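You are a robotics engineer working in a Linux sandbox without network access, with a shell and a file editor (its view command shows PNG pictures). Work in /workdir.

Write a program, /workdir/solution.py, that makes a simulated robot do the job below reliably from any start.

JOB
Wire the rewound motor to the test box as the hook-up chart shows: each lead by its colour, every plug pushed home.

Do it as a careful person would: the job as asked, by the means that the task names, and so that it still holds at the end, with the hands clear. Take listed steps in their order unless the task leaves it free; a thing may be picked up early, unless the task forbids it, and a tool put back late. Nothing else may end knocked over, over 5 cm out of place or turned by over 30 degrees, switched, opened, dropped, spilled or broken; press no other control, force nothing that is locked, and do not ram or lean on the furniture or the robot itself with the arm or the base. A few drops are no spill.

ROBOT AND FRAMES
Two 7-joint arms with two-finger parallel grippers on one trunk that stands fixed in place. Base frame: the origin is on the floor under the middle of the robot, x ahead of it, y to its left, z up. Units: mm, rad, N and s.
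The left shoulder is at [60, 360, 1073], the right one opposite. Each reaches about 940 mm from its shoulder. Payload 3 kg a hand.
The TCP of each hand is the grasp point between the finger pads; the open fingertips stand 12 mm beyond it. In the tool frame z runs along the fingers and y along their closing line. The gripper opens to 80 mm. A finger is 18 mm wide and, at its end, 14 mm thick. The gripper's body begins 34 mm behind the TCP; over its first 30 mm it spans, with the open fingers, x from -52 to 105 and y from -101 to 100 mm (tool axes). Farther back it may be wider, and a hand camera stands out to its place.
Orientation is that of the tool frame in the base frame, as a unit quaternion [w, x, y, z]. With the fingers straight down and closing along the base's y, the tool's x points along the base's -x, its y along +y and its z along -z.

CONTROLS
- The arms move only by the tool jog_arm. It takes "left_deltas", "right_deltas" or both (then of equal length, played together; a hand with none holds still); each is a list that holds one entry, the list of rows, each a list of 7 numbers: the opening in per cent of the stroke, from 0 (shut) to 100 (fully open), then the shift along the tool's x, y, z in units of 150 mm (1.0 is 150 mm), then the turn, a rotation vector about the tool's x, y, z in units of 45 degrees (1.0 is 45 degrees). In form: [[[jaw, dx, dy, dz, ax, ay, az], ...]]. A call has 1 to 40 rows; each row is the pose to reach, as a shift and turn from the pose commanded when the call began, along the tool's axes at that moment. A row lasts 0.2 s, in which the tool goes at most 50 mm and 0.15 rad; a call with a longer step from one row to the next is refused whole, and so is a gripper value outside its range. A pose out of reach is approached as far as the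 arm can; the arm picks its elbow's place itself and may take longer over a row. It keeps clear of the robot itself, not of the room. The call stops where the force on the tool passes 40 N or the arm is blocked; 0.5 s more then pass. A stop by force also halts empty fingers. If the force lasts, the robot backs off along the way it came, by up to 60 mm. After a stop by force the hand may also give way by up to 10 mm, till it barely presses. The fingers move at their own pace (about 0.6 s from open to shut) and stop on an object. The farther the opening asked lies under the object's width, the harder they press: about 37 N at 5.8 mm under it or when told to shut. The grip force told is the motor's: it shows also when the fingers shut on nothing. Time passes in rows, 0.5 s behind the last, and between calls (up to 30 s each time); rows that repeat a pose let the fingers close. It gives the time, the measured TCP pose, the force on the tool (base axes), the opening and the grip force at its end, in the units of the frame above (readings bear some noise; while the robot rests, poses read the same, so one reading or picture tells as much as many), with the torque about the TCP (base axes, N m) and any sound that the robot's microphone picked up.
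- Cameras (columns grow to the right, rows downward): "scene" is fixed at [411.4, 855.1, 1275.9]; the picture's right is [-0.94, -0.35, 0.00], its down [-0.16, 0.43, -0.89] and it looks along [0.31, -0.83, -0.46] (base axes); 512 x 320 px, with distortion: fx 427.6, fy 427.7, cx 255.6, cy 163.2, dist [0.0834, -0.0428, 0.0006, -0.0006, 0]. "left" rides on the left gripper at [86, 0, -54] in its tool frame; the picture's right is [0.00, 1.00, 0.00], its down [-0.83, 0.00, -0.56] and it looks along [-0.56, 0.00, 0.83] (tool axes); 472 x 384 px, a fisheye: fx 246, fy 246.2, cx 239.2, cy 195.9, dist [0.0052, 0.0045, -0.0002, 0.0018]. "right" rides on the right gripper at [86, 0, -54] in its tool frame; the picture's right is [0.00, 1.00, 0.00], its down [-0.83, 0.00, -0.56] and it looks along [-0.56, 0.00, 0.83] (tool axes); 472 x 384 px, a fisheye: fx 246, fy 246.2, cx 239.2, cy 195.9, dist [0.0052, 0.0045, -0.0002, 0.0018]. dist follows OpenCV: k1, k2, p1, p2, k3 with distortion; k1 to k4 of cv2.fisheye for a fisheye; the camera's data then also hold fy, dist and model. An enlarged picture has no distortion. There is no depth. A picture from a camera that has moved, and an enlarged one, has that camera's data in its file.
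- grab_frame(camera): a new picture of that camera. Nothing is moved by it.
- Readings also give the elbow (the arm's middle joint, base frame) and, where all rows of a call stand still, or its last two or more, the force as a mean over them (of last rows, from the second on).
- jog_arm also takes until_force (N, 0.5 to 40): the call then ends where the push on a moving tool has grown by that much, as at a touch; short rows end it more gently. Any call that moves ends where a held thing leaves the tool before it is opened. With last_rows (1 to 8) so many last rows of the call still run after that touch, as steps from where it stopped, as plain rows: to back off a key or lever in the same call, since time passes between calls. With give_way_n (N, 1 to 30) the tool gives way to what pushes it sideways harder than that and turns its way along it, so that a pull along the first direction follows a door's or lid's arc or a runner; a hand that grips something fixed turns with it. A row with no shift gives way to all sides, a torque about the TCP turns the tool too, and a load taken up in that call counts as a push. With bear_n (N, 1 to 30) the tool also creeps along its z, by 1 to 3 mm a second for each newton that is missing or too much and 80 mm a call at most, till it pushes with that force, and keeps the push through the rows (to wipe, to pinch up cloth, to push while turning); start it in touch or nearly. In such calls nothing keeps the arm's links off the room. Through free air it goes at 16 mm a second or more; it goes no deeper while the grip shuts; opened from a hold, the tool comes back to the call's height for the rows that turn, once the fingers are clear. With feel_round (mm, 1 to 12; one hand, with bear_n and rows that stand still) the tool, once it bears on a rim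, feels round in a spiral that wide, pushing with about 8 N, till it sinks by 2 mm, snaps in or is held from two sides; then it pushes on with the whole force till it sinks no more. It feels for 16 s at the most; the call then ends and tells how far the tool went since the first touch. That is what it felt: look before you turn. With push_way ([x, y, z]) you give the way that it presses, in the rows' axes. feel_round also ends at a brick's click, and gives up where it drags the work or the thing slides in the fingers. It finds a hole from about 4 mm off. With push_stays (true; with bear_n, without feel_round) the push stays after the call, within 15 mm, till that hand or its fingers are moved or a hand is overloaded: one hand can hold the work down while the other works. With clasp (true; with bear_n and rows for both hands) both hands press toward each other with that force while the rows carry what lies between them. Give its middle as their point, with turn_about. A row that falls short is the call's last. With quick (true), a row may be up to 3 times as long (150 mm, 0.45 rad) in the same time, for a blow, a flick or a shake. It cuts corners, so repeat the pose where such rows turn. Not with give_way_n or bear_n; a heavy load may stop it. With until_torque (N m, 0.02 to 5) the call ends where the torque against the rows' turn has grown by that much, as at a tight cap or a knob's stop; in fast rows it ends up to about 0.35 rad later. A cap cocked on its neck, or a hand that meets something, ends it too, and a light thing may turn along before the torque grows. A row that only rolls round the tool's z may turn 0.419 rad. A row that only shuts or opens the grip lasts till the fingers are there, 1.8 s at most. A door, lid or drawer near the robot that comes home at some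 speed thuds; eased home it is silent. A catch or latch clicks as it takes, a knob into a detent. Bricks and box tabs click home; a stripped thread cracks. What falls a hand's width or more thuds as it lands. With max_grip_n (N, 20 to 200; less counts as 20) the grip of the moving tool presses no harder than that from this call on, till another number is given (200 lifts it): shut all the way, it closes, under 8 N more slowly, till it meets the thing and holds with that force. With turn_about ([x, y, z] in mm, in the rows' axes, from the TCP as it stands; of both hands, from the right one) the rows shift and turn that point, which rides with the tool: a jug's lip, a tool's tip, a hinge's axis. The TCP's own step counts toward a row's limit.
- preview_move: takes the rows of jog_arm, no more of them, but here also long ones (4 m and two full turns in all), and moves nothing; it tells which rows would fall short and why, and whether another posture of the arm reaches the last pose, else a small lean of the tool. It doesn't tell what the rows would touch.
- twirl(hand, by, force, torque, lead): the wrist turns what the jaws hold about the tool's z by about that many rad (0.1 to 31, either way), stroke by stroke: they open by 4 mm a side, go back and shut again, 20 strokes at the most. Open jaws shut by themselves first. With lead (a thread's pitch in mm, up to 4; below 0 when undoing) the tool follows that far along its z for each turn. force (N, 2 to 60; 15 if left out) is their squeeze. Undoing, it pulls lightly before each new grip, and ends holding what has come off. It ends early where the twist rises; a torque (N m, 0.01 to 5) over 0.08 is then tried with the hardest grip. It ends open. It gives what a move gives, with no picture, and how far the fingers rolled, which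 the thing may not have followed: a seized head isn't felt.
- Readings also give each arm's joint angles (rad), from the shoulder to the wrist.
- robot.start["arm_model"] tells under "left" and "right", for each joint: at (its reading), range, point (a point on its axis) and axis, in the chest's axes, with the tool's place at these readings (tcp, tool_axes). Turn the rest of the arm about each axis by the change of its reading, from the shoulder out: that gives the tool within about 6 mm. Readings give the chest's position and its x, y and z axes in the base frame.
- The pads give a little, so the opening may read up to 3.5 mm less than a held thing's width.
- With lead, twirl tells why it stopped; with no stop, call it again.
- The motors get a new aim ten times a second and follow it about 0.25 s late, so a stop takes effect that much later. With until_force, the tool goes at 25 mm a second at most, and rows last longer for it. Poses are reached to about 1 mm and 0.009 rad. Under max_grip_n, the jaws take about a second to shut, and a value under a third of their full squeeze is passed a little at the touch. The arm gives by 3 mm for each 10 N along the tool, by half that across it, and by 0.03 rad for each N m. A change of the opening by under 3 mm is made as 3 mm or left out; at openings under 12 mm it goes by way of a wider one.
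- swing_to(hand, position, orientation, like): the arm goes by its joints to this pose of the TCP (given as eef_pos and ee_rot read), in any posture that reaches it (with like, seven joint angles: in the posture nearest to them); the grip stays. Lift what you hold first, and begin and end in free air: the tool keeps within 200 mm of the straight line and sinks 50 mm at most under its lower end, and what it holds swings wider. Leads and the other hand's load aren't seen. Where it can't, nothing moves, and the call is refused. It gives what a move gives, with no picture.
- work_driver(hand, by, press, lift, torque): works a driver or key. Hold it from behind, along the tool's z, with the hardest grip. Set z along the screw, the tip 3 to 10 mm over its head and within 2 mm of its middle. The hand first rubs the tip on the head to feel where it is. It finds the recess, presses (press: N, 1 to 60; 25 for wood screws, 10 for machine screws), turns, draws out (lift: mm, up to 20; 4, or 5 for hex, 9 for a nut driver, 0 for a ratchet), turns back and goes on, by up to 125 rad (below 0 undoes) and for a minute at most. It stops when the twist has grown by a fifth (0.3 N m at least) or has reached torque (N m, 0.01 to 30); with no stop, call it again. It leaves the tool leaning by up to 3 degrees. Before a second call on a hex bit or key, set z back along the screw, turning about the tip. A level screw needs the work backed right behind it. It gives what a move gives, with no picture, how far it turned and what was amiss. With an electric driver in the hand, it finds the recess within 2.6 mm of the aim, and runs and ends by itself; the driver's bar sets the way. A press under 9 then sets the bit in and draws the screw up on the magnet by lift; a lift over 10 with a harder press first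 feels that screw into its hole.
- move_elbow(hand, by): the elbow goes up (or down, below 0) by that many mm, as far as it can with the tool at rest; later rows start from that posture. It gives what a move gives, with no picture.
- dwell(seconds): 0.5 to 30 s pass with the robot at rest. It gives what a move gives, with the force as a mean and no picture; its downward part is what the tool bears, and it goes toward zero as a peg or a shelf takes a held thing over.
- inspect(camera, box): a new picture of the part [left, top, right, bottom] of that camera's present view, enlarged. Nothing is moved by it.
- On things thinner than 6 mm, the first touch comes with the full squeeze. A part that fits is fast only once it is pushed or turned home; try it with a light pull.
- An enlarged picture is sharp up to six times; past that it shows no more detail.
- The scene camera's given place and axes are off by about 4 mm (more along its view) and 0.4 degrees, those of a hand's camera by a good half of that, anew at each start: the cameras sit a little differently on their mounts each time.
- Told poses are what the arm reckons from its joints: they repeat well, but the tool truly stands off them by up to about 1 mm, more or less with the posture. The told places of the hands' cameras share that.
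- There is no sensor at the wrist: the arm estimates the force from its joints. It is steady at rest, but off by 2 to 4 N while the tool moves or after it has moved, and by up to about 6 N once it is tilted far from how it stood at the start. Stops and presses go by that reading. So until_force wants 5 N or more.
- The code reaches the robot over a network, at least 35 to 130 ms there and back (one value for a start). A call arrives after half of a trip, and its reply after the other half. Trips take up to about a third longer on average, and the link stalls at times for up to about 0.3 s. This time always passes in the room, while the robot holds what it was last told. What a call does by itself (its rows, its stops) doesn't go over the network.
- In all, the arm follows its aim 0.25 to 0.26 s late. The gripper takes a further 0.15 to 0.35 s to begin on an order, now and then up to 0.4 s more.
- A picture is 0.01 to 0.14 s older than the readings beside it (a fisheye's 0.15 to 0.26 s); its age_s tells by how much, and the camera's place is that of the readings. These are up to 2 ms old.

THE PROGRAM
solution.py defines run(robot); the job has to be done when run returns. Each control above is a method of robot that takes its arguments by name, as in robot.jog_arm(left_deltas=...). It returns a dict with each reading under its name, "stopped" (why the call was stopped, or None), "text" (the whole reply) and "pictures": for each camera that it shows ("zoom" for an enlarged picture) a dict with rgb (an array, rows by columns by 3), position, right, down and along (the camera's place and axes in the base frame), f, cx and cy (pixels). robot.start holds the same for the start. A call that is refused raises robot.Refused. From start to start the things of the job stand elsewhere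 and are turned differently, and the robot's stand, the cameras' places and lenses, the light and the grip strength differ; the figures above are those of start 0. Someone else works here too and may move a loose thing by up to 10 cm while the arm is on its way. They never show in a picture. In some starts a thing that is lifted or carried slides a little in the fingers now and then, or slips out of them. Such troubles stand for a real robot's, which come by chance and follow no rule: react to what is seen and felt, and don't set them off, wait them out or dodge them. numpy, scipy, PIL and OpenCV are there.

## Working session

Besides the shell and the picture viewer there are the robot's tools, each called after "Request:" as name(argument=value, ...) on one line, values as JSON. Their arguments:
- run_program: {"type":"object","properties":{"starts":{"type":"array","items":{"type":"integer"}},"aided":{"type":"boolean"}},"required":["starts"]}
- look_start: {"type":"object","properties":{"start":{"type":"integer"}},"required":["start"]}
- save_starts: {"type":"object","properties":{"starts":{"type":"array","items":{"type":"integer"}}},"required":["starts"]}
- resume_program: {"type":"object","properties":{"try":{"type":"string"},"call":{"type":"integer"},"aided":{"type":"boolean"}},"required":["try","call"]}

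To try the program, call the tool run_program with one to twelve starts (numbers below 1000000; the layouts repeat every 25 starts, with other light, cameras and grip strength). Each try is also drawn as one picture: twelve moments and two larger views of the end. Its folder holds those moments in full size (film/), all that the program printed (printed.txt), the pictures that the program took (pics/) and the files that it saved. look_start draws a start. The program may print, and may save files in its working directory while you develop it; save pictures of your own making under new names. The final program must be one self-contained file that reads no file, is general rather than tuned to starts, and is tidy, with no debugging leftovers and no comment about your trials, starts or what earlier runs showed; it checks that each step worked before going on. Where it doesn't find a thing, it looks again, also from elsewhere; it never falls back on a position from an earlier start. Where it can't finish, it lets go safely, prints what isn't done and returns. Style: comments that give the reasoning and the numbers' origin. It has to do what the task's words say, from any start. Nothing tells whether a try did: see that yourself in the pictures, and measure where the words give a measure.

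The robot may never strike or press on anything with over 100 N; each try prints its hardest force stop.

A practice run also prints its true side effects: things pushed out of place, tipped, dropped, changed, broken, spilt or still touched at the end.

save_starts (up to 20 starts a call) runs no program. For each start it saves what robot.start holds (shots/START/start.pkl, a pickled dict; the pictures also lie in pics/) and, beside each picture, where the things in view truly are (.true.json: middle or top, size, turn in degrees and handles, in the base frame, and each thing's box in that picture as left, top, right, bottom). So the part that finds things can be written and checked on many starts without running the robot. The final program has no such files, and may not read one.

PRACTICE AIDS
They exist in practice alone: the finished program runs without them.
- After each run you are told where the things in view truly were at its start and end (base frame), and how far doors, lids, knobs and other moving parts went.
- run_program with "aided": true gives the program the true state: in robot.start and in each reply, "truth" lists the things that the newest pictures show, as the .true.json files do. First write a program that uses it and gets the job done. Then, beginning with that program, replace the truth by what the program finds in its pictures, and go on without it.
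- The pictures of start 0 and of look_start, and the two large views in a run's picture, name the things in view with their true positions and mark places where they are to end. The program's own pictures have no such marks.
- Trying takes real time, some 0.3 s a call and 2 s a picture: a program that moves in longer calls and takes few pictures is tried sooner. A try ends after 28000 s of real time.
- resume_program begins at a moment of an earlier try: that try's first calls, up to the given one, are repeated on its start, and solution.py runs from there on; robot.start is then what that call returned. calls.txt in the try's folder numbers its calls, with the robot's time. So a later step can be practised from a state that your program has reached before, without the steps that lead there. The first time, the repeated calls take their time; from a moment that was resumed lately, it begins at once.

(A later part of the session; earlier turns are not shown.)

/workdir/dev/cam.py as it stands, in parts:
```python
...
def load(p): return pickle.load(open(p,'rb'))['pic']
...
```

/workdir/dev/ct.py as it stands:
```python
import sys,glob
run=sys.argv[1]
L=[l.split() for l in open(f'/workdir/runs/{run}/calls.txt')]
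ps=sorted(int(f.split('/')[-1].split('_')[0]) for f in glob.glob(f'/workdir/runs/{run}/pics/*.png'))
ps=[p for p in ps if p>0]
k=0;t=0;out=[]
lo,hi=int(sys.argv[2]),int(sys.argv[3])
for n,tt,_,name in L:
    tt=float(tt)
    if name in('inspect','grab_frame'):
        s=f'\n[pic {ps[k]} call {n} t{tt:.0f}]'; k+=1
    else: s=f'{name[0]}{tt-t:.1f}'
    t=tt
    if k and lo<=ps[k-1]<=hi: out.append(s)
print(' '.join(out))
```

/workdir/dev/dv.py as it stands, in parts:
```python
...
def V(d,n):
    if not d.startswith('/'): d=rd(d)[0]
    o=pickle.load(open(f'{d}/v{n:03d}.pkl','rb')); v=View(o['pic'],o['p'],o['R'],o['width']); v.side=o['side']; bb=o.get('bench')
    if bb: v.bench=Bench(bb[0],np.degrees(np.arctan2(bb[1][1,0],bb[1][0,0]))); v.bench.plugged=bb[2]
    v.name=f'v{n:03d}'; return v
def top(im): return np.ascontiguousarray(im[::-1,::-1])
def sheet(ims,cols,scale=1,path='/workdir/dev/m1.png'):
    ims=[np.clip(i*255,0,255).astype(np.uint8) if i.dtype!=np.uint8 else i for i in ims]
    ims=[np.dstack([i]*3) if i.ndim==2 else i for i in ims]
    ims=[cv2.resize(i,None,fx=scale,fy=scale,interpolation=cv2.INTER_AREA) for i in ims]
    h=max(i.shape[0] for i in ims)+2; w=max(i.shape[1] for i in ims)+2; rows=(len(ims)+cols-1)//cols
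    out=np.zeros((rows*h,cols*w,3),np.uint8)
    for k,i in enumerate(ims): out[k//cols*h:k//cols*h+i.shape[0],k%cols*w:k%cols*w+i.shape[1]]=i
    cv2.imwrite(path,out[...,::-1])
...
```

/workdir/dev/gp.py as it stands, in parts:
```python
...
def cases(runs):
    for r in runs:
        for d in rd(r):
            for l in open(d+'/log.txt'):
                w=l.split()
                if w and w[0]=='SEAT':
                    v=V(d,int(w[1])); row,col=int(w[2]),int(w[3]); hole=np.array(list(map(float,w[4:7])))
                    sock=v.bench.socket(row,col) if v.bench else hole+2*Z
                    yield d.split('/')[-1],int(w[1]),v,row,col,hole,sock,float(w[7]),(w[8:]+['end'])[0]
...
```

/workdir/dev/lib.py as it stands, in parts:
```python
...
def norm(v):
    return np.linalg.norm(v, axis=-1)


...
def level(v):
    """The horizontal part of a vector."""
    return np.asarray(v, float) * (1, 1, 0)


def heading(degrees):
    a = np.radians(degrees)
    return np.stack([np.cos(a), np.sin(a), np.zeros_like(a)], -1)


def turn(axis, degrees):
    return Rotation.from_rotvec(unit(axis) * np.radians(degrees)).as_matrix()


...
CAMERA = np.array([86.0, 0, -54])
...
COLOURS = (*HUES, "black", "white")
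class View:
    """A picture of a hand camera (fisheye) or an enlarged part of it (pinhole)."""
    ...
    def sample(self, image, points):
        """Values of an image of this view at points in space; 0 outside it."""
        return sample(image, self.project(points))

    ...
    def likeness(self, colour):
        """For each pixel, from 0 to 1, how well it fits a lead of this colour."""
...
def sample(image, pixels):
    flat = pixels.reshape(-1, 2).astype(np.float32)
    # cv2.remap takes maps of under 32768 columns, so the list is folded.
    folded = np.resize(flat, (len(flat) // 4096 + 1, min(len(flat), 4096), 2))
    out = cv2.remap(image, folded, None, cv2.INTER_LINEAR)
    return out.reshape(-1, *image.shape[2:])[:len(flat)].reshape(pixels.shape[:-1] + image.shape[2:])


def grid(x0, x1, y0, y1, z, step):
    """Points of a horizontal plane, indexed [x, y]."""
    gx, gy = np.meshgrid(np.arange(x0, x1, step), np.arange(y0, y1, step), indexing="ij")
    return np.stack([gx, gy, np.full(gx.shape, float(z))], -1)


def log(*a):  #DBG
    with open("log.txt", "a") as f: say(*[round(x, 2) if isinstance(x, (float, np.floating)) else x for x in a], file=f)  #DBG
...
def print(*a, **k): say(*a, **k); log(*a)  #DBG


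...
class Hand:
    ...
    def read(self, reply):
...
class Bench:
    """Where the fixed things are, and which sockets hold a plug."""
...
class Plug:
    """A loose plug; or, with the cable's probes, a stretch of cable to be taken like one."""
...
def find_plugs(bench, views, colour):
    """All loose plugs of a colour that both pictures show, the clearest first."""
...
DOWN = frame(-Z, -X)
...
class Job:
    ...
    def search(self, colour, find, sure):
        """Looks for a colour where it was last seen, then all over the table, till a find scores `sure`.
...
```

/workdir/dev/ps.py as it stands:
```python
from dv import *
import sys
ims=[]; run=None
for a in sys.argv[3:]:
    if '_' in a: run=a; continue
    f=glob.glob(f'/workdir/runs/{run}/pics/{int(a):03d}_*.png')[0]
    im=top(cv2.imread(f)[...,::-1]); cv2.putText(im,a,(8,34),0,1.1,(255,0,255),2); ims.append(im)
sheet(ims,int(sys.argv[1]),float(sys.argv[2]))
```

```bash
cd /workdir/dev; cat src/d_plugs.py; sed -n '/^class Hand/,$p' src/b_arm.py
```

```text
# ---------------------------------------------------------------- finding loose plugs

# A plug, measured from the tip of its pin: pin to 16 mm (4 thick), body to 46 mm (12 thick),
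# tail to 56 mm (7 to 5.5 thick). A 4 mm cable, 300 mm long, follows.
PIN, BODY_END, TAIL_END = 16.0, 46.0, 56.0
BODY_MIDDLE, BODY_RADIUS = 31.0, 6.0


def probes(*groups):
    """Rows of (along, across, weight); the weight of a group is shared among its points."""
    return np.array([(s, w, weight / len(along) / len(across))
                     for weight, along, across in groups for s in along for w in across])


# The lead's colour is looked for where the weight is positive, and must be absent elsewhere.
PLUG_PROBES = probes((0.7, (18, 22, 26, 31, 36, 40, 44), (-4.3, 0, 4.3)), (0.15, (48, 51, 54), (-1.5, 1.5)),
                     (0.15, (59, 63, 67), (0,)), (-0.5, (18, 24, 31, 38, 44), (-8, 8)), (-0.2, (49, 53), (-5.3, 5.3)),
                     (-0.25, (7, 10, 13), (-4.3, 4.3)), (-0.15, (-4, -8, -12), (0,)))
CABLE_PROBES = probes((1.0, np.linspace(19, 43, 7), (-0.7, 0.7)), (-1.0, (19, 25, 31, 37, 43), (-6, 6)))


class Plug:
    """A loose plug; or, with the cable's probes, a stretch of cable to be taken like one."""

    def __init__(self, colour, middle, axis, score=1.0, probes=PLUG_PROBES):
        self.colour, self.middle, self.axis = colour, middle, axis      # axis: toward the tip
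        self.score, self.probes = score, probes

    def at(self, s):
        """The point of the axis s mm behind the tip."""
        return self.middle + self.axis * (BODY_MIDDLE - s)

    def __repr__(self):  #DBG
        return f"<{self.colour} {self.middle.round(1)} yaw {np.degrees(np.arctan2(self.axis[1], self.axis[0])):.0f} dip {np.degrees(np.arcsin(-self.axis[2])):.0f} s {self.score:.2f}>"  #DBG


def plug_score(view, colour, middles, axes, probes=PLUG_PROBES):
    """How well plugs at these poses fit a picture; 1 at best."""
    across = np.cross(axes, unit(middles - view.eye))
    s, w, weight = probes.T
    # Seen aslant, the round body's outline reaches beyond its ends.
    slant = np.sqrt(np.maximum(1 / np.maximum(norm(across), 0.4) ** 2 - 1, 0))
    beyond = np.sqrt(np.maximum(BODY_RADIUS ** 2 - w ** 2, 0)) * (np.abs(w) > 4) * np.clip((s - BODY_MIDDLE) / 15, -1, 1)
    along = BODY_MIDDLE - s - slant[:, None] * beyond
    points = middles[:, None] + axes[:, None] * along[..., None] + unit(across)[:, None] * w[:, None]
    return view.sample(view.softened(colour, norm(middles[0] - view.eye)), points) @ weight


def climb(score, start, spread, rounds=14, count=120):
    """Seeks the highest score near `start`, by random tries whose scatter shrinks round the best."""
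    rng = np.random.default_rng(0)
    best, spread = np.array(start, float), np.array(spread, float)
    cover = np.diag(spread ** 2)
    for _ in range(rounds):
        tries = rng.multivariate_normal(best, cover, count, method="cholesky")
        tries[0] = best
        top = tries[np.argsort(-score(tries))[:count // 8]]
        cover = 0.4 * cover + 0.6 * (top - best).T @ (top - best) / len(top)
        best = top[:len(top) // 2].mean(0)
    return best, float(score(best[None])[0])


def pointing(yaw, dip):
    return heading(yaw) * np.cos(np.radians(dip))[..., None] - Z * np.sin(np.radians(dip))[..., None]


def fit_plug(bench, views, colour, middle, axis, spread=3.0):
    """The pose of a loose plug near a guess, from pictures taken at different places."""
    def score(t):
        middles, axes = t[:, :3], pointing(t[:, 3], t[:, 4])
        fit = np.mean([plug_score(view, colour, middles, axes) for view in views], 0)
        # It can't sink into what it lies on, and it most likely lies flat on it. The weights
        # are small beside a score near 1, so they decide only what the pictures leave open.
        lift = middles[:, 2] - bench.floor(middles) - BODY_RADIUS
        sunk = np.maximum(np.maximum(15 * axes[:, 2], -BODY_MIDDLE * axes[:, 2] - 4) - lift - 3, 0)
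        dip = np.abs(t[:, 4])
        return fit - 0.02 * sunk - 0.04 * np.tanh(np.abs(lift) / 8) - 0.05 * np.tanh(dip / 10) - 0.001 * dip

    guess = (*middle, np.degrees(np.arctan2(axis[1], axis[0])), np.degrees(np.arcsin(-axis[2])))
    t, best = climb(score, guess, (spread, spread, spread, 6, 6))
    rest = bench.floor(t[:3]) + BODY_RADIUS
    if abs(t[2] - rest) < 8 and abs(t[4]) < 18:         # within the pictures' doubt of lying flat
        way = t[:3] - np.mean([view.eye for view in views], 0)
        t = np.array([*(t[:3] + way * (rest - t[2]) / way[2]), t[3], 0])
    return Plug(colour, t[:3], pointing(t[3], t[4]), best)


def find_plugs(bench, views, colour):
    """All loose plugs of a colour that both pictures show, the clearest first."""
    up, yaw, dip, shift = (a.ravel() for a in np.meshgrid(
        np.arange(0, 70, 8.0), np.arange(0, 360, 12.0), (0.0, 25.0, 50.0), (-6.0, 0.0, 6.0)))
    axes, guesses = pointing(yaw, dip), []
    for view in views:
        # Plug bodies are the spots where the colour fills a disc too wide for a cable.
        x, y = bench.origin[0], view.eye[1]
        plane = grid(x - 220, x + 400, y - 380, y + 380, bench.table + BODY_RADIUS, 2.0)
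        seen = view.sample(view.likeness(colour), plane)
        spot = cv2.GaussianBlur(seen, (0, 0), 2) - cv2.GaussianBlur(seen, (0, 0), 7)
        peaks = np.argwhere((spot == cv2.dilate(spot, np.ones((7, 7)))) & (spot > 0.25))
        for i, j in sorted(peaks.tolist(), key=lambda ij: -spot[ij[0], ij[1]])[:30]:
            # The spot gives a ray; the height on it and the plug's direction are tried out.
            way = view.eye - plane[i, j]
            middles = plane[i, j] + way * (up / way[2])[:, None] + axes * shift[:, None]
            fit = np.mean([plug_score(v, colour, middles, axes) for v in views], 0) - 0.001 * dip
            fit -= (bench.to_seated(middles) < 14) | (bench.clearance(middles) < -3)
            for k in {fit.argmax(), (fit - dip - up).argmax()}:         # the best of all, and the best on the table
                guesses.append((fit[k], middles[k], axes[k]))
    tried, plugs = [], []
    for fit, middle, axis in sorted(guesses, key=lambda g: -g[0]):
        if fit > 0.3 and len(tried) < 8 and all(norm(middle - p.middle) + 20 * norm(axis - p.axis) > 11 for p in tried):
            tried.append(fit_plug(bench, views, colour, middle, axis))
    for plug in sorted(tried, key=lambda p: -p.score):
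        # The seated plugs and the motor's own wires have these colours too. A loop of cable fills half the probes at best.
        loose = bench.to_seated(plug.middle) > 10 and bench.clearance(plug.middle) > -3
        if plug.score > 0.66 and loose and all(norm(plug.middle - p.middle) > 13 for p in plugs):
            plugs.append(plug)
    return plugs


def find_cable(bench, views, colour):
    """Straight stretches of a colour's cable that lie flat on the table or on a box, the clearest first."""
    x, y = bench.origin[0], views[0].eye[1]
    points = grid(x - 150, x + 330, y - 330, y + 330, 0, 2.0).reshape(-1, 3)
    points[:, 2] = bench.floor(points) + 2
    seen = np.min([view.sample(view.likeness(colour), points) for view in views], 0) > 0.5
    points = points[seen & (bench.clearance(points) > 1)]
    stretches = []
    if len(points):
        middles, axes = np.repeat(points, 18, 0), np.tile(heading(np.arange(0, 180, 10.0)), (len(points), 1))
        fit = np.min([plug_score(view, colour, middles, axes, CABLE_PROBES) for view in views], 0)
        for k in np.argsort(-fit)[:np.sum(fit > 0.4)]:
            if len(stretches) < 12 and all(norm(middles[k] - other.middle) > 30 for other in stretches):
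                stretches.append(Plug(colour, middles[k], axes[k], fit[k], CABLE_PROBES))
    return stretches


def refit_plug(view, plug, floor):
    """The plug's sideways place and its direction anew, from one close picture.

    Its place lengthwise is kept: that way the picture looks aslant, which doubles the error of the camera's mount.
    But the slant shows if the plug rests on its pin, with its tail held up by the cable: then it looks shorter.
    """
    yaw, dip = np.degrees(np.arctan2(plug.axis[1], plug.axis[0])), np.degrees(np.arcsin(-plug.axis[2]))

    def score(t, slope):
        axes = pointing(yaw + t[:, 2], np.full(len(t), slope))
        # A cable fits as well anywhere along it. A slope under 12 degrees may be the camera's error, and does no harm.
        doubt = 0.003 * norm(level(t)) + 0.04 * (slope != dip) + 0.002 * abs(slope - dip)
        return plug_score(view, plug.colour, plug.middle + level(t), axes, plug.probes) - doubt

    tries = np.stack(np.meshgrid(np.arange(-15, 16, 3.0), np.arange(-15, 16, 3.0), np.arange(-20, 21, 10.0)), -1).reshape(-1, 3)
    start = tries[score(tries, dip).argmax()]
    slopes = (dip, 15.0, 20.0, 25.0, 30.0) if plug.probes is PLUG_PROBES else (dip,)
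    t, best, slope = max(((*climb(lambda t: score(t, s), start, (2, 2, 5)), s) for s in slopes), key=lambda fit: fit[1])
    across, axis = heading(yaw + t[2] + 90), pointing(yaw + t[2], slope)
    lift = max(floor + 2 - BODY_MIDDLE * axis[2] - plug.middle[2], 0) * (slope != dip)
    return Plug(plug.colour, plug.middle + across * (level(t) @ across) + lift * Z, axis, best, plug.probes)
class Hand:
    """One arm with its gripper and camera."""

    def __init__(self, robot, side):
        self.robot, self.side = robot, side
        self.sign = 1 if side == "left" else -1
        self.kin = Kinematics(robot.start, side)
        self.heard = ""
        self.read(robot.start)
        self.last_grip = self.q         # a posture that is known to work, for the way back
        # Rows count from the commanded pose. The measured one scatters round it by 0.5 mm,
        # too much for a pin's hole, so the commanded pose is kept here.
        self.aim, self.aim_R, self.jaw = self.p, self.R, min(self.width, 80.0)
        self.bench = None

    def read(self, reply):
        w, x, y, z = reply[self.side + "_ee_rot"]
        self.p, self.R = np.array(reply[self.side + "_eef_pos"]), Rotation.from_quat([x, y, z, w]).as_matrix()
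        self.q = np.array(reply[self.side + "_joint angles"])
        self.force = np.array(reply[self.side + "_force"])
        self.width = reply[self.side + "_grip_width"]
        self.stopped = reply["stopped"]
        self.listen(reply)
        self.time = reply["time_s"]  #DBG
        if self.stopped:  #DBG
            log("   stopped", self.side, self.p, self.stopped, self.force)  #DBG

    def listen(self, reply):
        """A plug snaps as it goes home and pops as it comes out."""
        self.heard += "".join(line for line in reply["text"].splitlines() if line.startswith("heard"))
        for line in reply["text"].split("\n"):  #DBG
            if line.startswith("heard"): log("   ", line)  #DBG

    def rows(self, poses, jaw=None, pressing=False, **options):
        """One jog_arm call through poses (TCP, frame) given in the base frame."""
        if jaw is not None:
            self.jaw = jaw
        # A row's units: per cent of the 80 mm stroke, 150 mm, 45 degrees.
        rows = [[self.jaw / 0.8, *(self.aim_R.T @ (p - self.aim) / 150), *(rotvec(self.aim_R.T @ R) / (np.pi / 4))]
                for p, R in poses]
        self.read(self.robot.jog_arm(**{self.side + "_deltas": [np.array(rows).tolist()]}, **options))
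        self.aim, self.aim_R = poses[-1]
        # Poses are reached to 1 mm and 0.009 rad; an arm that is farther off has fallen short, or is yielding to a push.
        astray = norm(self.p - self.aim) > 1.5 or norm(rotvec(self.R.T @ self.aim_R)) > 0.015
        if self.stopped or (astray and not pressing):
            self.aim, self.aim_R = self.p, self.R

    def line(self, p=None, R=None, step=30.0, hold=0, **options):
        """A straight move in rows of `step` mm and 0.12 rad at most (50 and 0.15 are allowed); tells if it ran to its end."""
        p = self.aim if p is None else np.asarray(p, float)
        R = self.aim_R if R is None else R
        p0, R0, w = self.aim, self.aim_R, rotvec(self.aim_R.T @ R)
        n = int(max(1, np.ceil(norm(p - p0) / step), np.ceil(norm(w) / 0.12)))
        poses = [(p0 + (p - p0) * s, R0 @ Rotation.from_rotvec(w * s).as_matrix()) for s in np.arange(1, n + 1) / n]
        poses += poses[-1:] * hold
        for i in range(0, len(poses), 40):
            self.rows(poses[i:i + 40], **options)
            if self.stopped:
                return False
        return True

    def grip(self, jaw):
        """Opens or shuts the fingers to `jaw` mm; the call lasts till they are there."""
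        self.line(jaw=jaw, hold=2, pressing=True)
        self.last_grip = self.q

    def holds(self):
        return self.jaw == 0 and self.width > 1

    def swing(self, p, R, q):
        """A move by the joints, to the posture nearest to q; tells if the robot found a way."""
        x, y, z, w = Rotation.from_matrix(R).as_quat().tolist()
        try:
            self.read(self.robot.swing_to(hand=self.side, position=p.tolist(), orientation=[w, x, y, z], like=q.tolist()))
        except self.robot.Refused as refusal:  #DBG
            log("   swing refused", refusal, p, q, self.q)  #DBG
            return False  #DBG
        except self.robot.Refused:
            return False
        self.aim, self.aim_R = self.p, self.R
        if self.stopped:
            if "force" in self.stopped:
                self.slacken()
            raise Trouble(f"the {self.side} arm was stopped on its way")
        return True

    def posture(self, p, R, spare=10, roll=np.inf):
        """Easy joint angles for a pose, with `spare` mm of reach left and the last joint under `roll`; or None."""
        out = p - self.kin.shoulder
        if norm(out) > 945:         # the arm reaches about 940 mm
            return None
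        # Both arms count their first joint inward. The elbow may swing aside, the wrist may be flipped.
        inward = -self.sign * np.arctan2(out[1], out[0])
        seeds = [(inward + swivel, 0.7, -swivel, 1.5, flip, 0.8, last) for last in (-3, -1.4, 0, 1.6)
                 for flip, swivel in ((0, 0), (0.7, 0.8), (-0.7, -0.8), (-1.1, 0.3), (-2.1, 0.4), (2.1, -0.4))]
        q, ok = self.kin.inverse(p + spare * unit(out), R, [self.q, self.last_grip, *seeds])
        q, ok = self.kin.inverse(p, R, q[ok], 12) if ok.any() else (q, ok)
        if not ok.any():
            return None
        q = q[ok]
        joints = self.kin.forward(q)[2]
        links = np.stack([joints[:, 3], (joints[:, 3] + joints[:, 5]) / 2, joints[:, 5], joints[:, 6]], 1)
        # 55 mm is the forearm's half thickness, and a little more.
        free = (self.bench.clearance(links).min(1) > 55) & (links[..., 2].min(1) > self.bench.table + 55) & (q[:, 6] < roll)
        cost = 0.25 * norm(q - self.q) + self.strain(q)
        return q[free][cost[free].argmin()] if free.any() else None

    def strain(self, q):
        """How awkward postures are: the elbow swung aside, the wrist twisted, a joint near its stop."""
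        room = np.minimum(q - self.kin.limits[:, 0], self.kin.limits[:, 1] - q).min(-1)
        return np.abs(q[..., 2]) + 0.8 * np.abs(q[..., 4]) + 2 * ramp(room, 0.25, 0)

    def slacken(self, twist=0):
        """Follows what pulls at the hand: a loop of cable that has lodged behind a pad springs out once it is slack."""
        self.line(self.aim + 60 * unit(level(self.force)) - 15 * Z, turn(Z, twist) @ self.aim_R, step=5, until_force=12)

    def rise(self, height):
        """Lifts the TCP to a height; gently while a cable may lie over the hand, or a held lead may catch on one."""
        for twist in (0, 40, -80, 40):
            # From 380 mm up, a held lead hangs clear of the table and the boxes.
            gentle = min(height, self.bench.table + (TAUT_HEIGHT if self.jaw else 380)) - self.aim[2]
            if gentle < 3 or self.line(self.aim + gentle * Z, step=5, until_force=12):
                if height < self.aim[2] + 3 or self.line(level(self.aim) + height * Z):
                    return
            if "left the tool" in self.stopped:
                raise Trouble("the plug has slipped out of the fingers")
            self.slacken(twist)
        raise Trouble(f"the {self.side} hand is caught")

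    def travel(self, p, R, over, roll=np.inf):
        """Goes up till the hand is `over` mm above the table, across, and down to the pose."""
        def lifted(point, R):
            drop = (np.vstack(hand_parts(self.jaw)) @ R[2]).min()
            return level(point) + Z * max(point[2], self.bench.table + over - drop)

        # Open fingers may carry a loop along; that is to show in the gentle rise, and not in a fast swing.
        self.rise(max(lifted(self.aim, self.aim_R)[2], self.bench.table + TAUT_HEIGHT * (self.jaw > 0)))
        for end in np.linspace(lifted(p, R), p, 4):
            goal = self.posture(end, R, 0, roll)
            if goal is not None:
                break
        else:
            raise Trouble("no posture reaches the place")
        # Left to itself the arm runs into its joints' stops in a large turn, and one long swing
        # strays too far. So the joints' way is cut into pieces, each put back on the straight line;
        # nearer to the robot where the fingers point at it, or the wrist would meet the chart.
        start, first = self.p, self.q
        n = int(np.ceil(np.abs(goal - first).max() / 0.9))
        for s in np.arange(1, n) / n:
            q = first[None] + s * (goal - first)
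            between = self.kin.forward(q)[1][0]
            at = lifted(start + s * (end - start), between) + 200 * min(between[0, 2], 0) * X
            q = self.kin.inverse(at, between, q)[0]
            at, between = self.kin.forward(q)[:2]
            self.swing(at[0], between[0], q[0])
        if not self.swing(end, R, goal) and np.abs(goal - self.q).max() < 1.2:
            self.line(end, R)
        there = norm(self.p - end) < 8 and norm(rotvec(self.R.T @ R)) < 0.15
        if there and norm(end - p) > 1:
            self.line(p, R)
        if not there or self.stopped or norm(self.p - p) > 8:
            raise Trouble(f"the {self.side} hand did not get there")

    def look(self, box=None):
        """A picture from the hand's camera, or an enlarged one of the part `box` of it."""
        if box is None:
            reply = self.robot.grab_frame(camera=self.side)
        else:
            reply = self.robot.inspect(camera=self.side, box=[int(v) for v in box])
        self.listen(reply)
        view = View(reply["pictures"][self.side if box is None else "zoom"], self.p, self.R, self.width)
        view.bench = self.bench
        Hand.count = getattr(Hand, "count", 0) + 1  #DBG
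        log("   picture", Hand.count, self.side, "t", self.time)  #DBG
        pickle.dump(dict(pic=view.pic, p=self.p, R=self.R, width=self.width, side=self.side, bench=self.bench and (self.bench.origin, self.bench.R, self.bench.plugged)), open(f"v{Hand.count:03d}.pkl", "wb"))  #DBG
        return view

    def zoom(self, points, margin):
        """An enlarged picture of points in the room."""
        return self.look(box_round((np.reshape(points, (-1, 3)) - self.p) @ self.R, margin))


def box_round(points, margin):
    """The smallest square of a hand's picture that holds the points (tool frame), plus `margin` pixels."""
    c = (points - CAMERA) @ CAMERA_AXES.T
    uv = unit(c[:, :2]) * np.arctan2(norm(c[:, :2]), c[:, 2])[:, None] * 246 + (239, 196)       # the lens, roughly
    half = np.clip(np.ptp(uv, axis=0).max() / 2 + margin, 39, 150)      # sharp up to six times
    middle = np.clip((uv.max(0) + uv.min(0)) / 2, half, np.array([472, 384]) - half)
    return *(middle - half), *(middle + half)
```

```bash
cd /workdir/dev; cat > t50.py <<'E'
from dv import *
import re,sys
ims=[]
col=sys.argv[1]
for d in sorted(glob.glob('/workdir/runs/0[678]*_start*')):
    try: L=open(d+'/log.txt').read()
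    except: continue
    m=re.search(r'===== %s 0 True(.*?)search %s'%(col,col),L,re.S)
    if not m: continue
    n=[int(x) for x in re.findall(r'picture (\d+)',m.group(1))]
    try: v=V(d,n[0])
    except Exception as e: continue
    im=top(v.rgb)[60:360,40:440].copy(); cv2.putText(im,d.split('/')[-1].replace('start',''),(5,290),0,0.9,(255,0,255),2); ims.append(im)
print(len(ims)); sheet(ims[-35:],7,0.54)
E
python3 t50.py blue
```

```text
14
```

View /workdir/dev/m1.png

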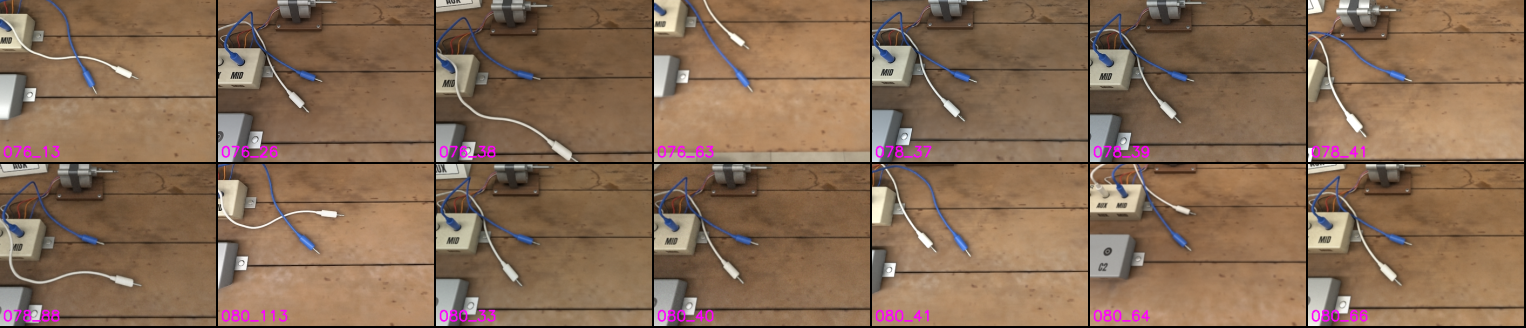

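```bash
cd /workdir/dev; python3 - <<'E'
from dv import *
ims=[]
for n,box in ((517,(0,60,240,300)),(524,(0,0,472,472)),(557,(260,0,472,212)),(562,(260,60,472,272)),(572,(0,0,472,472)),(603,(0,0,236,236))):
    f=glob.glob(f'/workdir/runs/082_start17/pics/{n:03d}_*.png')[0]
    im=top(cv2.imread(f)[...,::-1])[box[1]:box[3],box[0]:box[2]]; im=cv2.resize(im,(440,440),interpolation=cv2.INTER_CUBIC); cv2.putText(im,str(n),(8,430),0,0.9,(255,0,255),2); ims.append(im)
sheet(ims,3,1)
E
```

```text
(no output)
```

View /workdir/dev/m1.png

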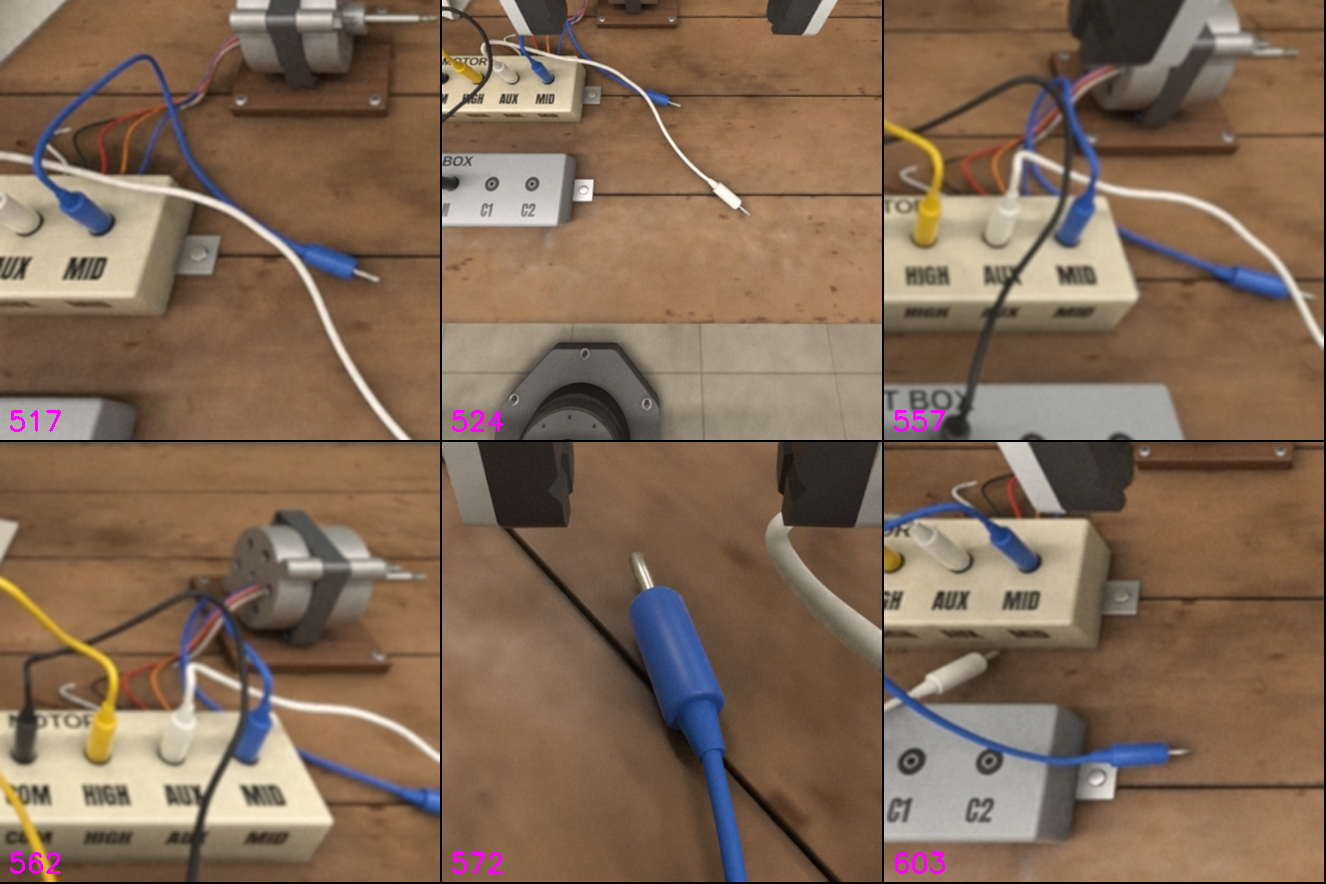

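```bash
cd /workdir/dev; cat > t51.py <<'E'
from dv import *
import re,sys
def near(views,mid,other):
    pts=np.concatenate([grid(-70,71,-70,71,h,2.0).reshape(-1,3) for h in np.arange(14,130,4.0)])
    s=np.min([v.sample(v.likeness(other),mid+pts) for v in views],0)>0.5
    if not s.any(): return 99,0
    d=norm(level(pts[s])); k=d.argmin(); return round(d[k]),round(pts[s][k][2])
COL={'red':(0,1),'blue':(1,5),'yellow':(2,3),'black':(3,2),'green':(4,0),'white':(5,4)}
if __name__=='__main__':
  for d in sorted(glob.glob('/workdir/runs/0[678]*_start*')):
    try: L=open(d+'/log.txt').read()
    except: continue
    out=[]
    for m in re.finditer(r'===== (\w+) 0 True(.*?)search \w+ \[.*?\] \[<\w+ \[(.*?)\]',L,re.S):
        col=m.group(1); n=[int(x) for x in re.findall(r'picture (\d+)',m.group(2))][-2:]
        try: vs=[V(d,k) for k in n]
        except Exception as e: continue
        mid=np.array(m.group(3).split(),float); pl=vs[0].bench.plugged
        for o in COLOURS:
            if o!=col:
                r=near(vs,mid,o)
                if r[0]<60: out.append(f"{col}<{o}{'' if pl[0,COL[o][0]] else '*'}{r}")
    if out: print(d.split('/')[-1],*out)
  b=Bench(np.array([647.,0,760]),0)
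  for n in (517,543):
    vs=[]
    for k in (n,n+2):
        pic=json.load(open(f'/workdir/runs/082_start17/pics/{k}_zoom.json')); pic['rgb']=cv2.imread(f'/workdir/runs/082_start17/pics/{k}_zoom.png')[...,::-1]
        R=turn(Y,15)@DOWN; v=View(pic,np.array(pic['position'])-R@CAMERA,R,80); v.bench=b; vs.append(v)
    ps=find_plugs(b,vs,'blue'); print(ps,[near(vs,p.middle,'white') for p in ps])
E
python3 t51.py
```

```text
076_start13 yellow<green*(44, 78) yellow<white*(47, 14) black<blue*(53, 126) black<white*(56, 50) blue<white*(24, 114) green<red*(40, 14) green<white*(32, 110)
076_start26 yellow<green*(42, 66) yellow<white*(49, 14) black<white*(29, 110) blue<white*(45, 14) green<red*(31, 14) green<white*(56, 90)
076_start38 yellow<green*(55, 74) yellow<white*(50, 14) black<white*(28, 14) blue<white*(25, 14) green<red*(38, 14)
076_start63 yellow<green*(48, 74) yellow<white*(49, 14) black<white*(28, 66) blue<white*(56, 34) green<red*(44, 14)
078_start37 black<white*(46, 66) blue<white*(24, 14)
078_start39 yellow<green*(20, 122) yellow<white*(34, 14) black<white*(22, 122) blue<white*(57, 14) green<red*(33, 14) green<white*(27, 14)
078_start41 yellow<green*(7, 94) yellow<white*(54, 126) yellow<green*(45, 118) yellow<white*(30, 110) black<white*(24, 62) black<white*(25, 50) green<white*(22, 126) red<black(55, 34) red<white(46, 14)
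078_start88 yellow<green*(43, 78) yellow<white*(42, 26) black<white*(37, 58) green<red*(42, 14) green<white*(34, 122)
080_start113 yellow<green*(47, 78) yellow<white*(49, 18) black<blue*(38, 114) black<white*(45, 58) blue<white*(50, 50) green<red*(49, 14) green<white*(55, 126)
080_start33 yellow<green*(22, 94) yellow<white*(51, 126) black<white*(52, 74) blue<white*(59, 14) green<red*(47, 42) white<black(59, 38)
080_start40 yellow<green*(30, 42) yellow<white*(52, 22) black<white*(10, 118) blue<white*(54, 14) green<red*(35, 14) green<white*(57, 126)
080_start41 yellow<green*(39, 110) yellow<white*(28, 122) black<white*(30, 126) blue<white*(54, 14) green<white*(36, 126) red<white(50, 14) red<white(51, 14)
080_start64 yellow<green*(20, 126) yellow<white*(28, 14) black<white*(28, 126) blue<white*(28, 14) green<red*(37, 14) green<white*(27, 14)
080_start66 yellow<white*(28, 58) yellow<white*(28, 54) black<white*(31, 126) blue<white*(54, 14) green<white*(40, 126) red<black(54, 82) red<white(41, 26)
[<blue [ 751.9 -225.   726. ] yaw -112 dip -0 s 0.69>] [(16, 18)]
[] []
```

```bash
cd /workdir/dev; cat > t52.py <<'E'
from dv import *
import re,sys
from t51 import COL
def near(views,plug,other):
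    s,w,h=np.meshgrid(np.arange(10,100,2.0),np.arange(-40,41,2.0),np.arange(20,110,3.0),indexing='ij')
    pts=plug.middle+plug.axis*(31-s)[...,None]+np.cross(Z,plug.axis)*w[...,None]+Z*h[...,None]
    m=np.min([v.sample(v.likeness(other),pts) for v in views],0)>0.5
    if not m.any(): return None
    d=np.hypot(w,np.maximum(s-56,0))[m]; k=d.argmin(); return round(d[k]),int(s[m][k]),int(h[m][k]),int((d<20).sum())
for d in sorted(glob.glob('/workdir/runs/0[678]*_start*')):
    try: L=open(d+'/log.txt').read()
    except: continue
    out=[]
    for m in re.finditer(r'===== (\w+) 0 True(.*?)search \w+ \[.*?\] \[<\w+ \[(.*?)\] yaw (\S+)',L,re.S):
        col=m.group(1); n=[int(x) for x in re.findall(r'picture (\d+)',m.group(2))][-2:]
        try: vs=[V(d,k) for k in n]
        except Exception as e: continue
        p=Plug(col,np.array(m.group(3).split(),float),heading(float(m.group(4)))); pl=vs[0].bench.plugged
        for o in COLOURS:
            if o!=col and pl[1,COL[o][1]] and not pl[0,COL[o][0]]:
                r=near(vs,p,o)
                if r: out.append(f"{col}<{o}{r}")
    if out: print(d.split('/')[-1],*out)
b=Bench(np.array([647.,0,760]),0)
for n in (517,522,543,548,557,562):
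    vs=[]
    for k in (n,n+2):
        pic=json.load(open(f'/workdir/runs/082_start17/pics/{k}_zoom.json')); pic['rgb']=cv2.imread(f'/workdir/runs/082_start17/pics/{k}_zoom.png')[...,::-1]
        R=turn(Y,15)@DOWN; v=View(pic,np.array(pic['position'])-R@CAMERA+1000*Z,R,80); v.bench=b; vs.append(v)
    ps=[p for p in find_plugs(b,vs,'blue') if p.middle[1]<-150]; print(n,ps,[near(vs,p,'white') for p in ps])
E
python3 t52.py
```

```text
076_start13 yellow<black(41, 86, 41, 0) green<red(34, 58, 20, 0)
076_start26 blue<white(43, 90, 20, 0) green<red(32, 34, 20, 0)
076_start38 blue<white(54, 96, 32, 0) green<red(36, 46, 20, 0)
076_start63 blue<white(39, 76, 32, 0) green<red(36, 62, 20, 0)
078_start37 blue<white(47, 84, 20, 0)
078_start39 blue<white(48, 82, 20, 0) green<red(34, 66, 20, 0)
078_start41 green<white(28, 66, 107, 0)
078_start88 blue<white(52, 94, 26, 0) green<red(36, 62, 20, 0)
080_start113 blue<white(34, 88, 26, 0)
080_start33 blue<white(48, 82, 20, 0)
080_start40 blue<white(44, 82, 20, 0) green<red(38, 20, 20, 0) green<white(54, 94, 107, 0)
080_start64 blue<white(23, 72, 95, 0) green<red(37, 66, 20, 0)
080_start66 blue<white(44, 78, 20, 0)
517 [<blue [ 751.9 -225.   726. ] yaw -112 dip -0 s 0.69>] [(6, 60, 26, 223)]
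522 [<blue [ 752.1 -225.2  726. ] yaw -113 dip -0 s 0.70>] [(8, 54, 32, 188)]
543 [] []
548 [<blue [ 752.2 -224.9  726. ] yaw -112 dip -0 s 0.70>] [(8, 54, 35, 193)]
557 [<blue [ 750.5 -221.   730.7] yaw -88 dip 22 s 0.69>] [(0, 30, 20, 632)]
562 [] []
```

```bash
cd /workdir/dev; grep -l "def run" p*.py t*.py e*.py | tr '\n' ' '; ls -t p*.py t*.py e*.py | head -12 | tr '\n' ' '; f=$(ls -t $(grep -l "Job(robot)" p*.py t*.py) | head -1); echo $f; cat $f; cat ed.py
```

```text
p1.py p5.py t14.py e1.py e10.py e11.py e12.py e13.py e14.py e15.py e16.py e17.py e18.py e19.py e2.py e20.py e21.py e22.py e3.py e30.py e31.py e32.py e33.py e4.py e40.py e41.py e5.py e6.py e9.py t52.py t51.py t50.py e41.py e40.py ps.py e33.py e32.py e31.py t41.py e30.py t40.py t14.py


def snap(robot, name):
    r = robot.inspect(camera="scene", box=[60, 20, 380, 320])
    cv2.imwrite(f"s_{name}.png", r["pictures"]["zoom"]["rgb"][..., ::-1])


def run(robot):
    job = Job(robot)
    job.survey()
    views, plugs = job.search("yellow", find_plugs, 0.74)
    hand, plug, grip = job.choose_grip([job.left], plugs, LEANING.variants(30), views)
    job.pick(hand, plug, grip)
    t = job.bench.table
    for k, h in enumerate((100, 180, 260, 320, 380, 440, 500)):
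        hand.line(level(hand.aim) + (t + h) * Z, step=5)
        snap(robot, k)
    hand.travel(level(hand.aim) + (t + 500) * Z, DOWN, 400)
    snap(robot, 7)
def sub(p,old,new):
    p='/workdir/dev/src/'+p; s=open(p).read(); assert s.count(old)==1,(p,old,s.count(old)); open(p,'w').write(s.replace(old,new))
```

```bash
cd /workdir/dev; python3 ct.py 082_start613 40 330 | awk 'NF>9' | cut -c1-200
```

```text
[pic 53 call 43 t64] j1.0 j2.2 j1.6 j8.7 j7.2 j1.2 s1.7 s1.6 j5.0 j3.5 j3.0 
[pic 82 call 67 t111] j1.3 j2.5 j1.8 j1.6 j1.8 j4.8 j4.7 j4.8 j1.6 
[pic 96 call 77 t136] j1.0 j1.3 j2.4 j6.3 s1.6 s1.7 j1.7 
[pic 113 call 92 t159] s3.6 s1.3 s1.5 s2.9 j1.2 
[pic 128 call 105 t178] j1.0 j2.2 j1.6 j8.8 j7.2 j1.2 s1.6 s1.7 j5.0 j3.3 j3.0 
[pic 156 call 129 t226] j1.3 j2.5 j1.8 j1.6 j1.6 j4.8 j4.7 j1.4 
[pic 166 call 138 t246] j1.0 j1.6 j2.4 j6.0 s1.7 s1.8 j2.0 
[pic 182 call 153 t270] s2.8 s2.0 s2.0 s1.9 j1.6 
[pic 191 call 161 t283] j1.1 j2.2 j1.6 j5.0 s1.8 s1.7 s2.0 s2.0 j0.8 
[pic 215 call 183 t312] j1.3 j2.6 j1.8 j1.6 j1.5 j4.8 j1.4 
[pic 224 call 191 t328] j1.0 j1.6 j2.4 j7.9 j0.7 s2.2 s1.8 s1.9 s1.5 s2.3 j1.2 
[pic 245 call 210 t360] s3.1 s1.8 s1.8 s1.8 s1.7 j1.6 
[pic 254 call 219 t374] j1.1 j2.3 j1.3 j8.7 j1.6 s1.8 s1.8 s1.8 s1.7 s1.7 j1.8 
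[pic 275 call 238 t407] s3.1 s2.0 s2.1 s3.5 j2.0 
[pic 295 call 257 t436] s2.9 s2.0 s2.8 s2.0 s1.8 s1.7 j1.6 
[pic 306 call 267 t453] j1.1 j2.4 j1.3 j8.7 j1.6 s1.8 s1.8 s1.8 s1.8 s1.7 j2.2 
```

```bash
cd /workdir/dev; python3 ct.py 082_start613 240 1400 | grep -E "\] j1\.[0-9] j[12]\.[0-9] j[01]\.[0-9] j[0-9]" | cut -c1-90 | grep -v "j1.[0-9] j1.6 j1" 
```

```text
[pic 254 call 219 t374] j1.1 j2.3 j1.3 j8.7 j1.6 s1.8 s1.8 s1.8 s1.7 s1.7 j1.8 
[pic 306 call 267 t453] j1.1 j2.4 j1.3 j8.7 j1.6 s1.8 s1.8 s1.8 s1.8 s1.7 j2.2 
[pic 333 call 292 t495] j1.1 j2.2 j1.5 j5.0 s0.9 j1.2 j1.8 j1.6 j8.7 j1.6 s1.6 s1.5 j2.1 
[pic 364 call 322 t548] j1.2 j2.3 j1.4 j8.6 j1.6 s1.9 s1.7 s1.8 s1.7 s1.8 j2.0 
[pic 393 call 349 t595] j1.1 j2.4 j1.7 j8.7 j1.6 s2.0 s2.0 s1.9 s1.9 j1.8 
[pic 451 call 404 t691] j1.0 j2.2 j1.4 j8.7 j1.5 s1.8 s1.8 s1.8 s1.8 s1.8 j1.7 
[pic 480 call 432 t739] j1.1 j2.5 j1.3 j8.7 j1.6 s1.8 s1.8 s1.7 s1.8 s1.7 j2.0 
[pic 507 call 458 t782] j1.1 j2.2 j1.5 j5.0 s1.4 j1.2 j1.5 j1.5 j8.7 j1.2 s1.7 j2.0 
[pic 585 call 533 t909] j1.0 j2.4 j1.5 j8.7 j1.5 s1.8 s1.8 s1.8 s1.8 s1.7 j2.0 
[pic 614 call 561 t956] j1.1 j2.3 j1.4 j8.7 j1.6 s1.8 s1.8 s1.8 s1.7 s1.8 j1.7 
[pic 660 call 606 t1029] j1.3 j2.5 j1.5 j1.5 j5.0 s1.0 j1.2 j1.6 j2.3 j8.7 j1.6 s1.5 s1.4 
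[pic 693 call 638 t1084] j1.2 j2.3 j1.4 j8.6 j1.6 s1.8 s1.9 s2.0 s1.9 s2.6 j2.0 
[pic 713 call 657 t1120] j1.0 j2.2 j1.6 j8.7 j7.2 j1.3 s1.8 s1.7 j4.8 j3.4 j3.0 
[pic 769 call 712 t1221] j1.1 j2.2 j1.6 j8.7 j7.1 j1.2 s2.1 s1.6 j5.0 j3.4 j3.2 
[pic 829 call 770 t1332] j1.1 j2.2 j1.6 j8.8 j7.2 j1.2 s2.0 s1.9 j5.0 j3.5 j3.0 
[pic 885 call 825 t1435] j1.1 j2.2 j1.5 j8.7 j7.3 j1.1 s2.0 s1.6 j5.0 j3.4 j3.0 
[pic 936 call 874 t1531] j1.1 j1.7 j1.5 j8.7 j1.2 s1.6 s1.5 j2.2 
[pic 953 call 891 t1560] j1.0 j1.7 j1.3 j8.7 j1.2 s1.6 s1.6 j1.8 
[pic 1053 call 989 t1747] j1.1 j2.2 j1.6 j5.7 s1.7 s1.7 s1.9 s2.0 j0.7 
[pic 1075 call 1011 t1777] j1.3 j2.6 j1.8 j1.5 j1.6 j4.8 j1.3 
[pic 1107 call 1042 t1832] j1.1 j2.1 j1.6 j6.1 s1.8 s1.7 s2.0 s2.0 j0.8 
[pic 1129 call 1064 t1863] j1.3 j2.6 j1.8 j1.5 j1.6 j4.8 j4.8 j1.4 
[pic 1162 call 1096 t1923] j1.1 j2.2 j1.5 j5.1 s1.8 s1.7 s2.0 s2.0 j0.8 
[pic 1184 call 1118 t1953] j1.3 j2.6 j1.8 j1.5 j1.6 j4.8 j4.8 j4.7 j1.4 
[pic 1218 call 1151 t2019] j1.1 j2.1 j1.6 j5.4 s1.8 s1.8 s2.0 s2.0 j0.8 
[pic 1279 call 1211 t2123] j1.1 j2.1 j1.6 j5.4 s1.7 s1.7 s1.9 s1.9 j0.8 
```

```bash
cd /workdir/dev; python3 ps.py 6 0.52 082_start613 245 254 306 333 364 393 451 480 585 693 936 953
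```

```text
(no output)
```

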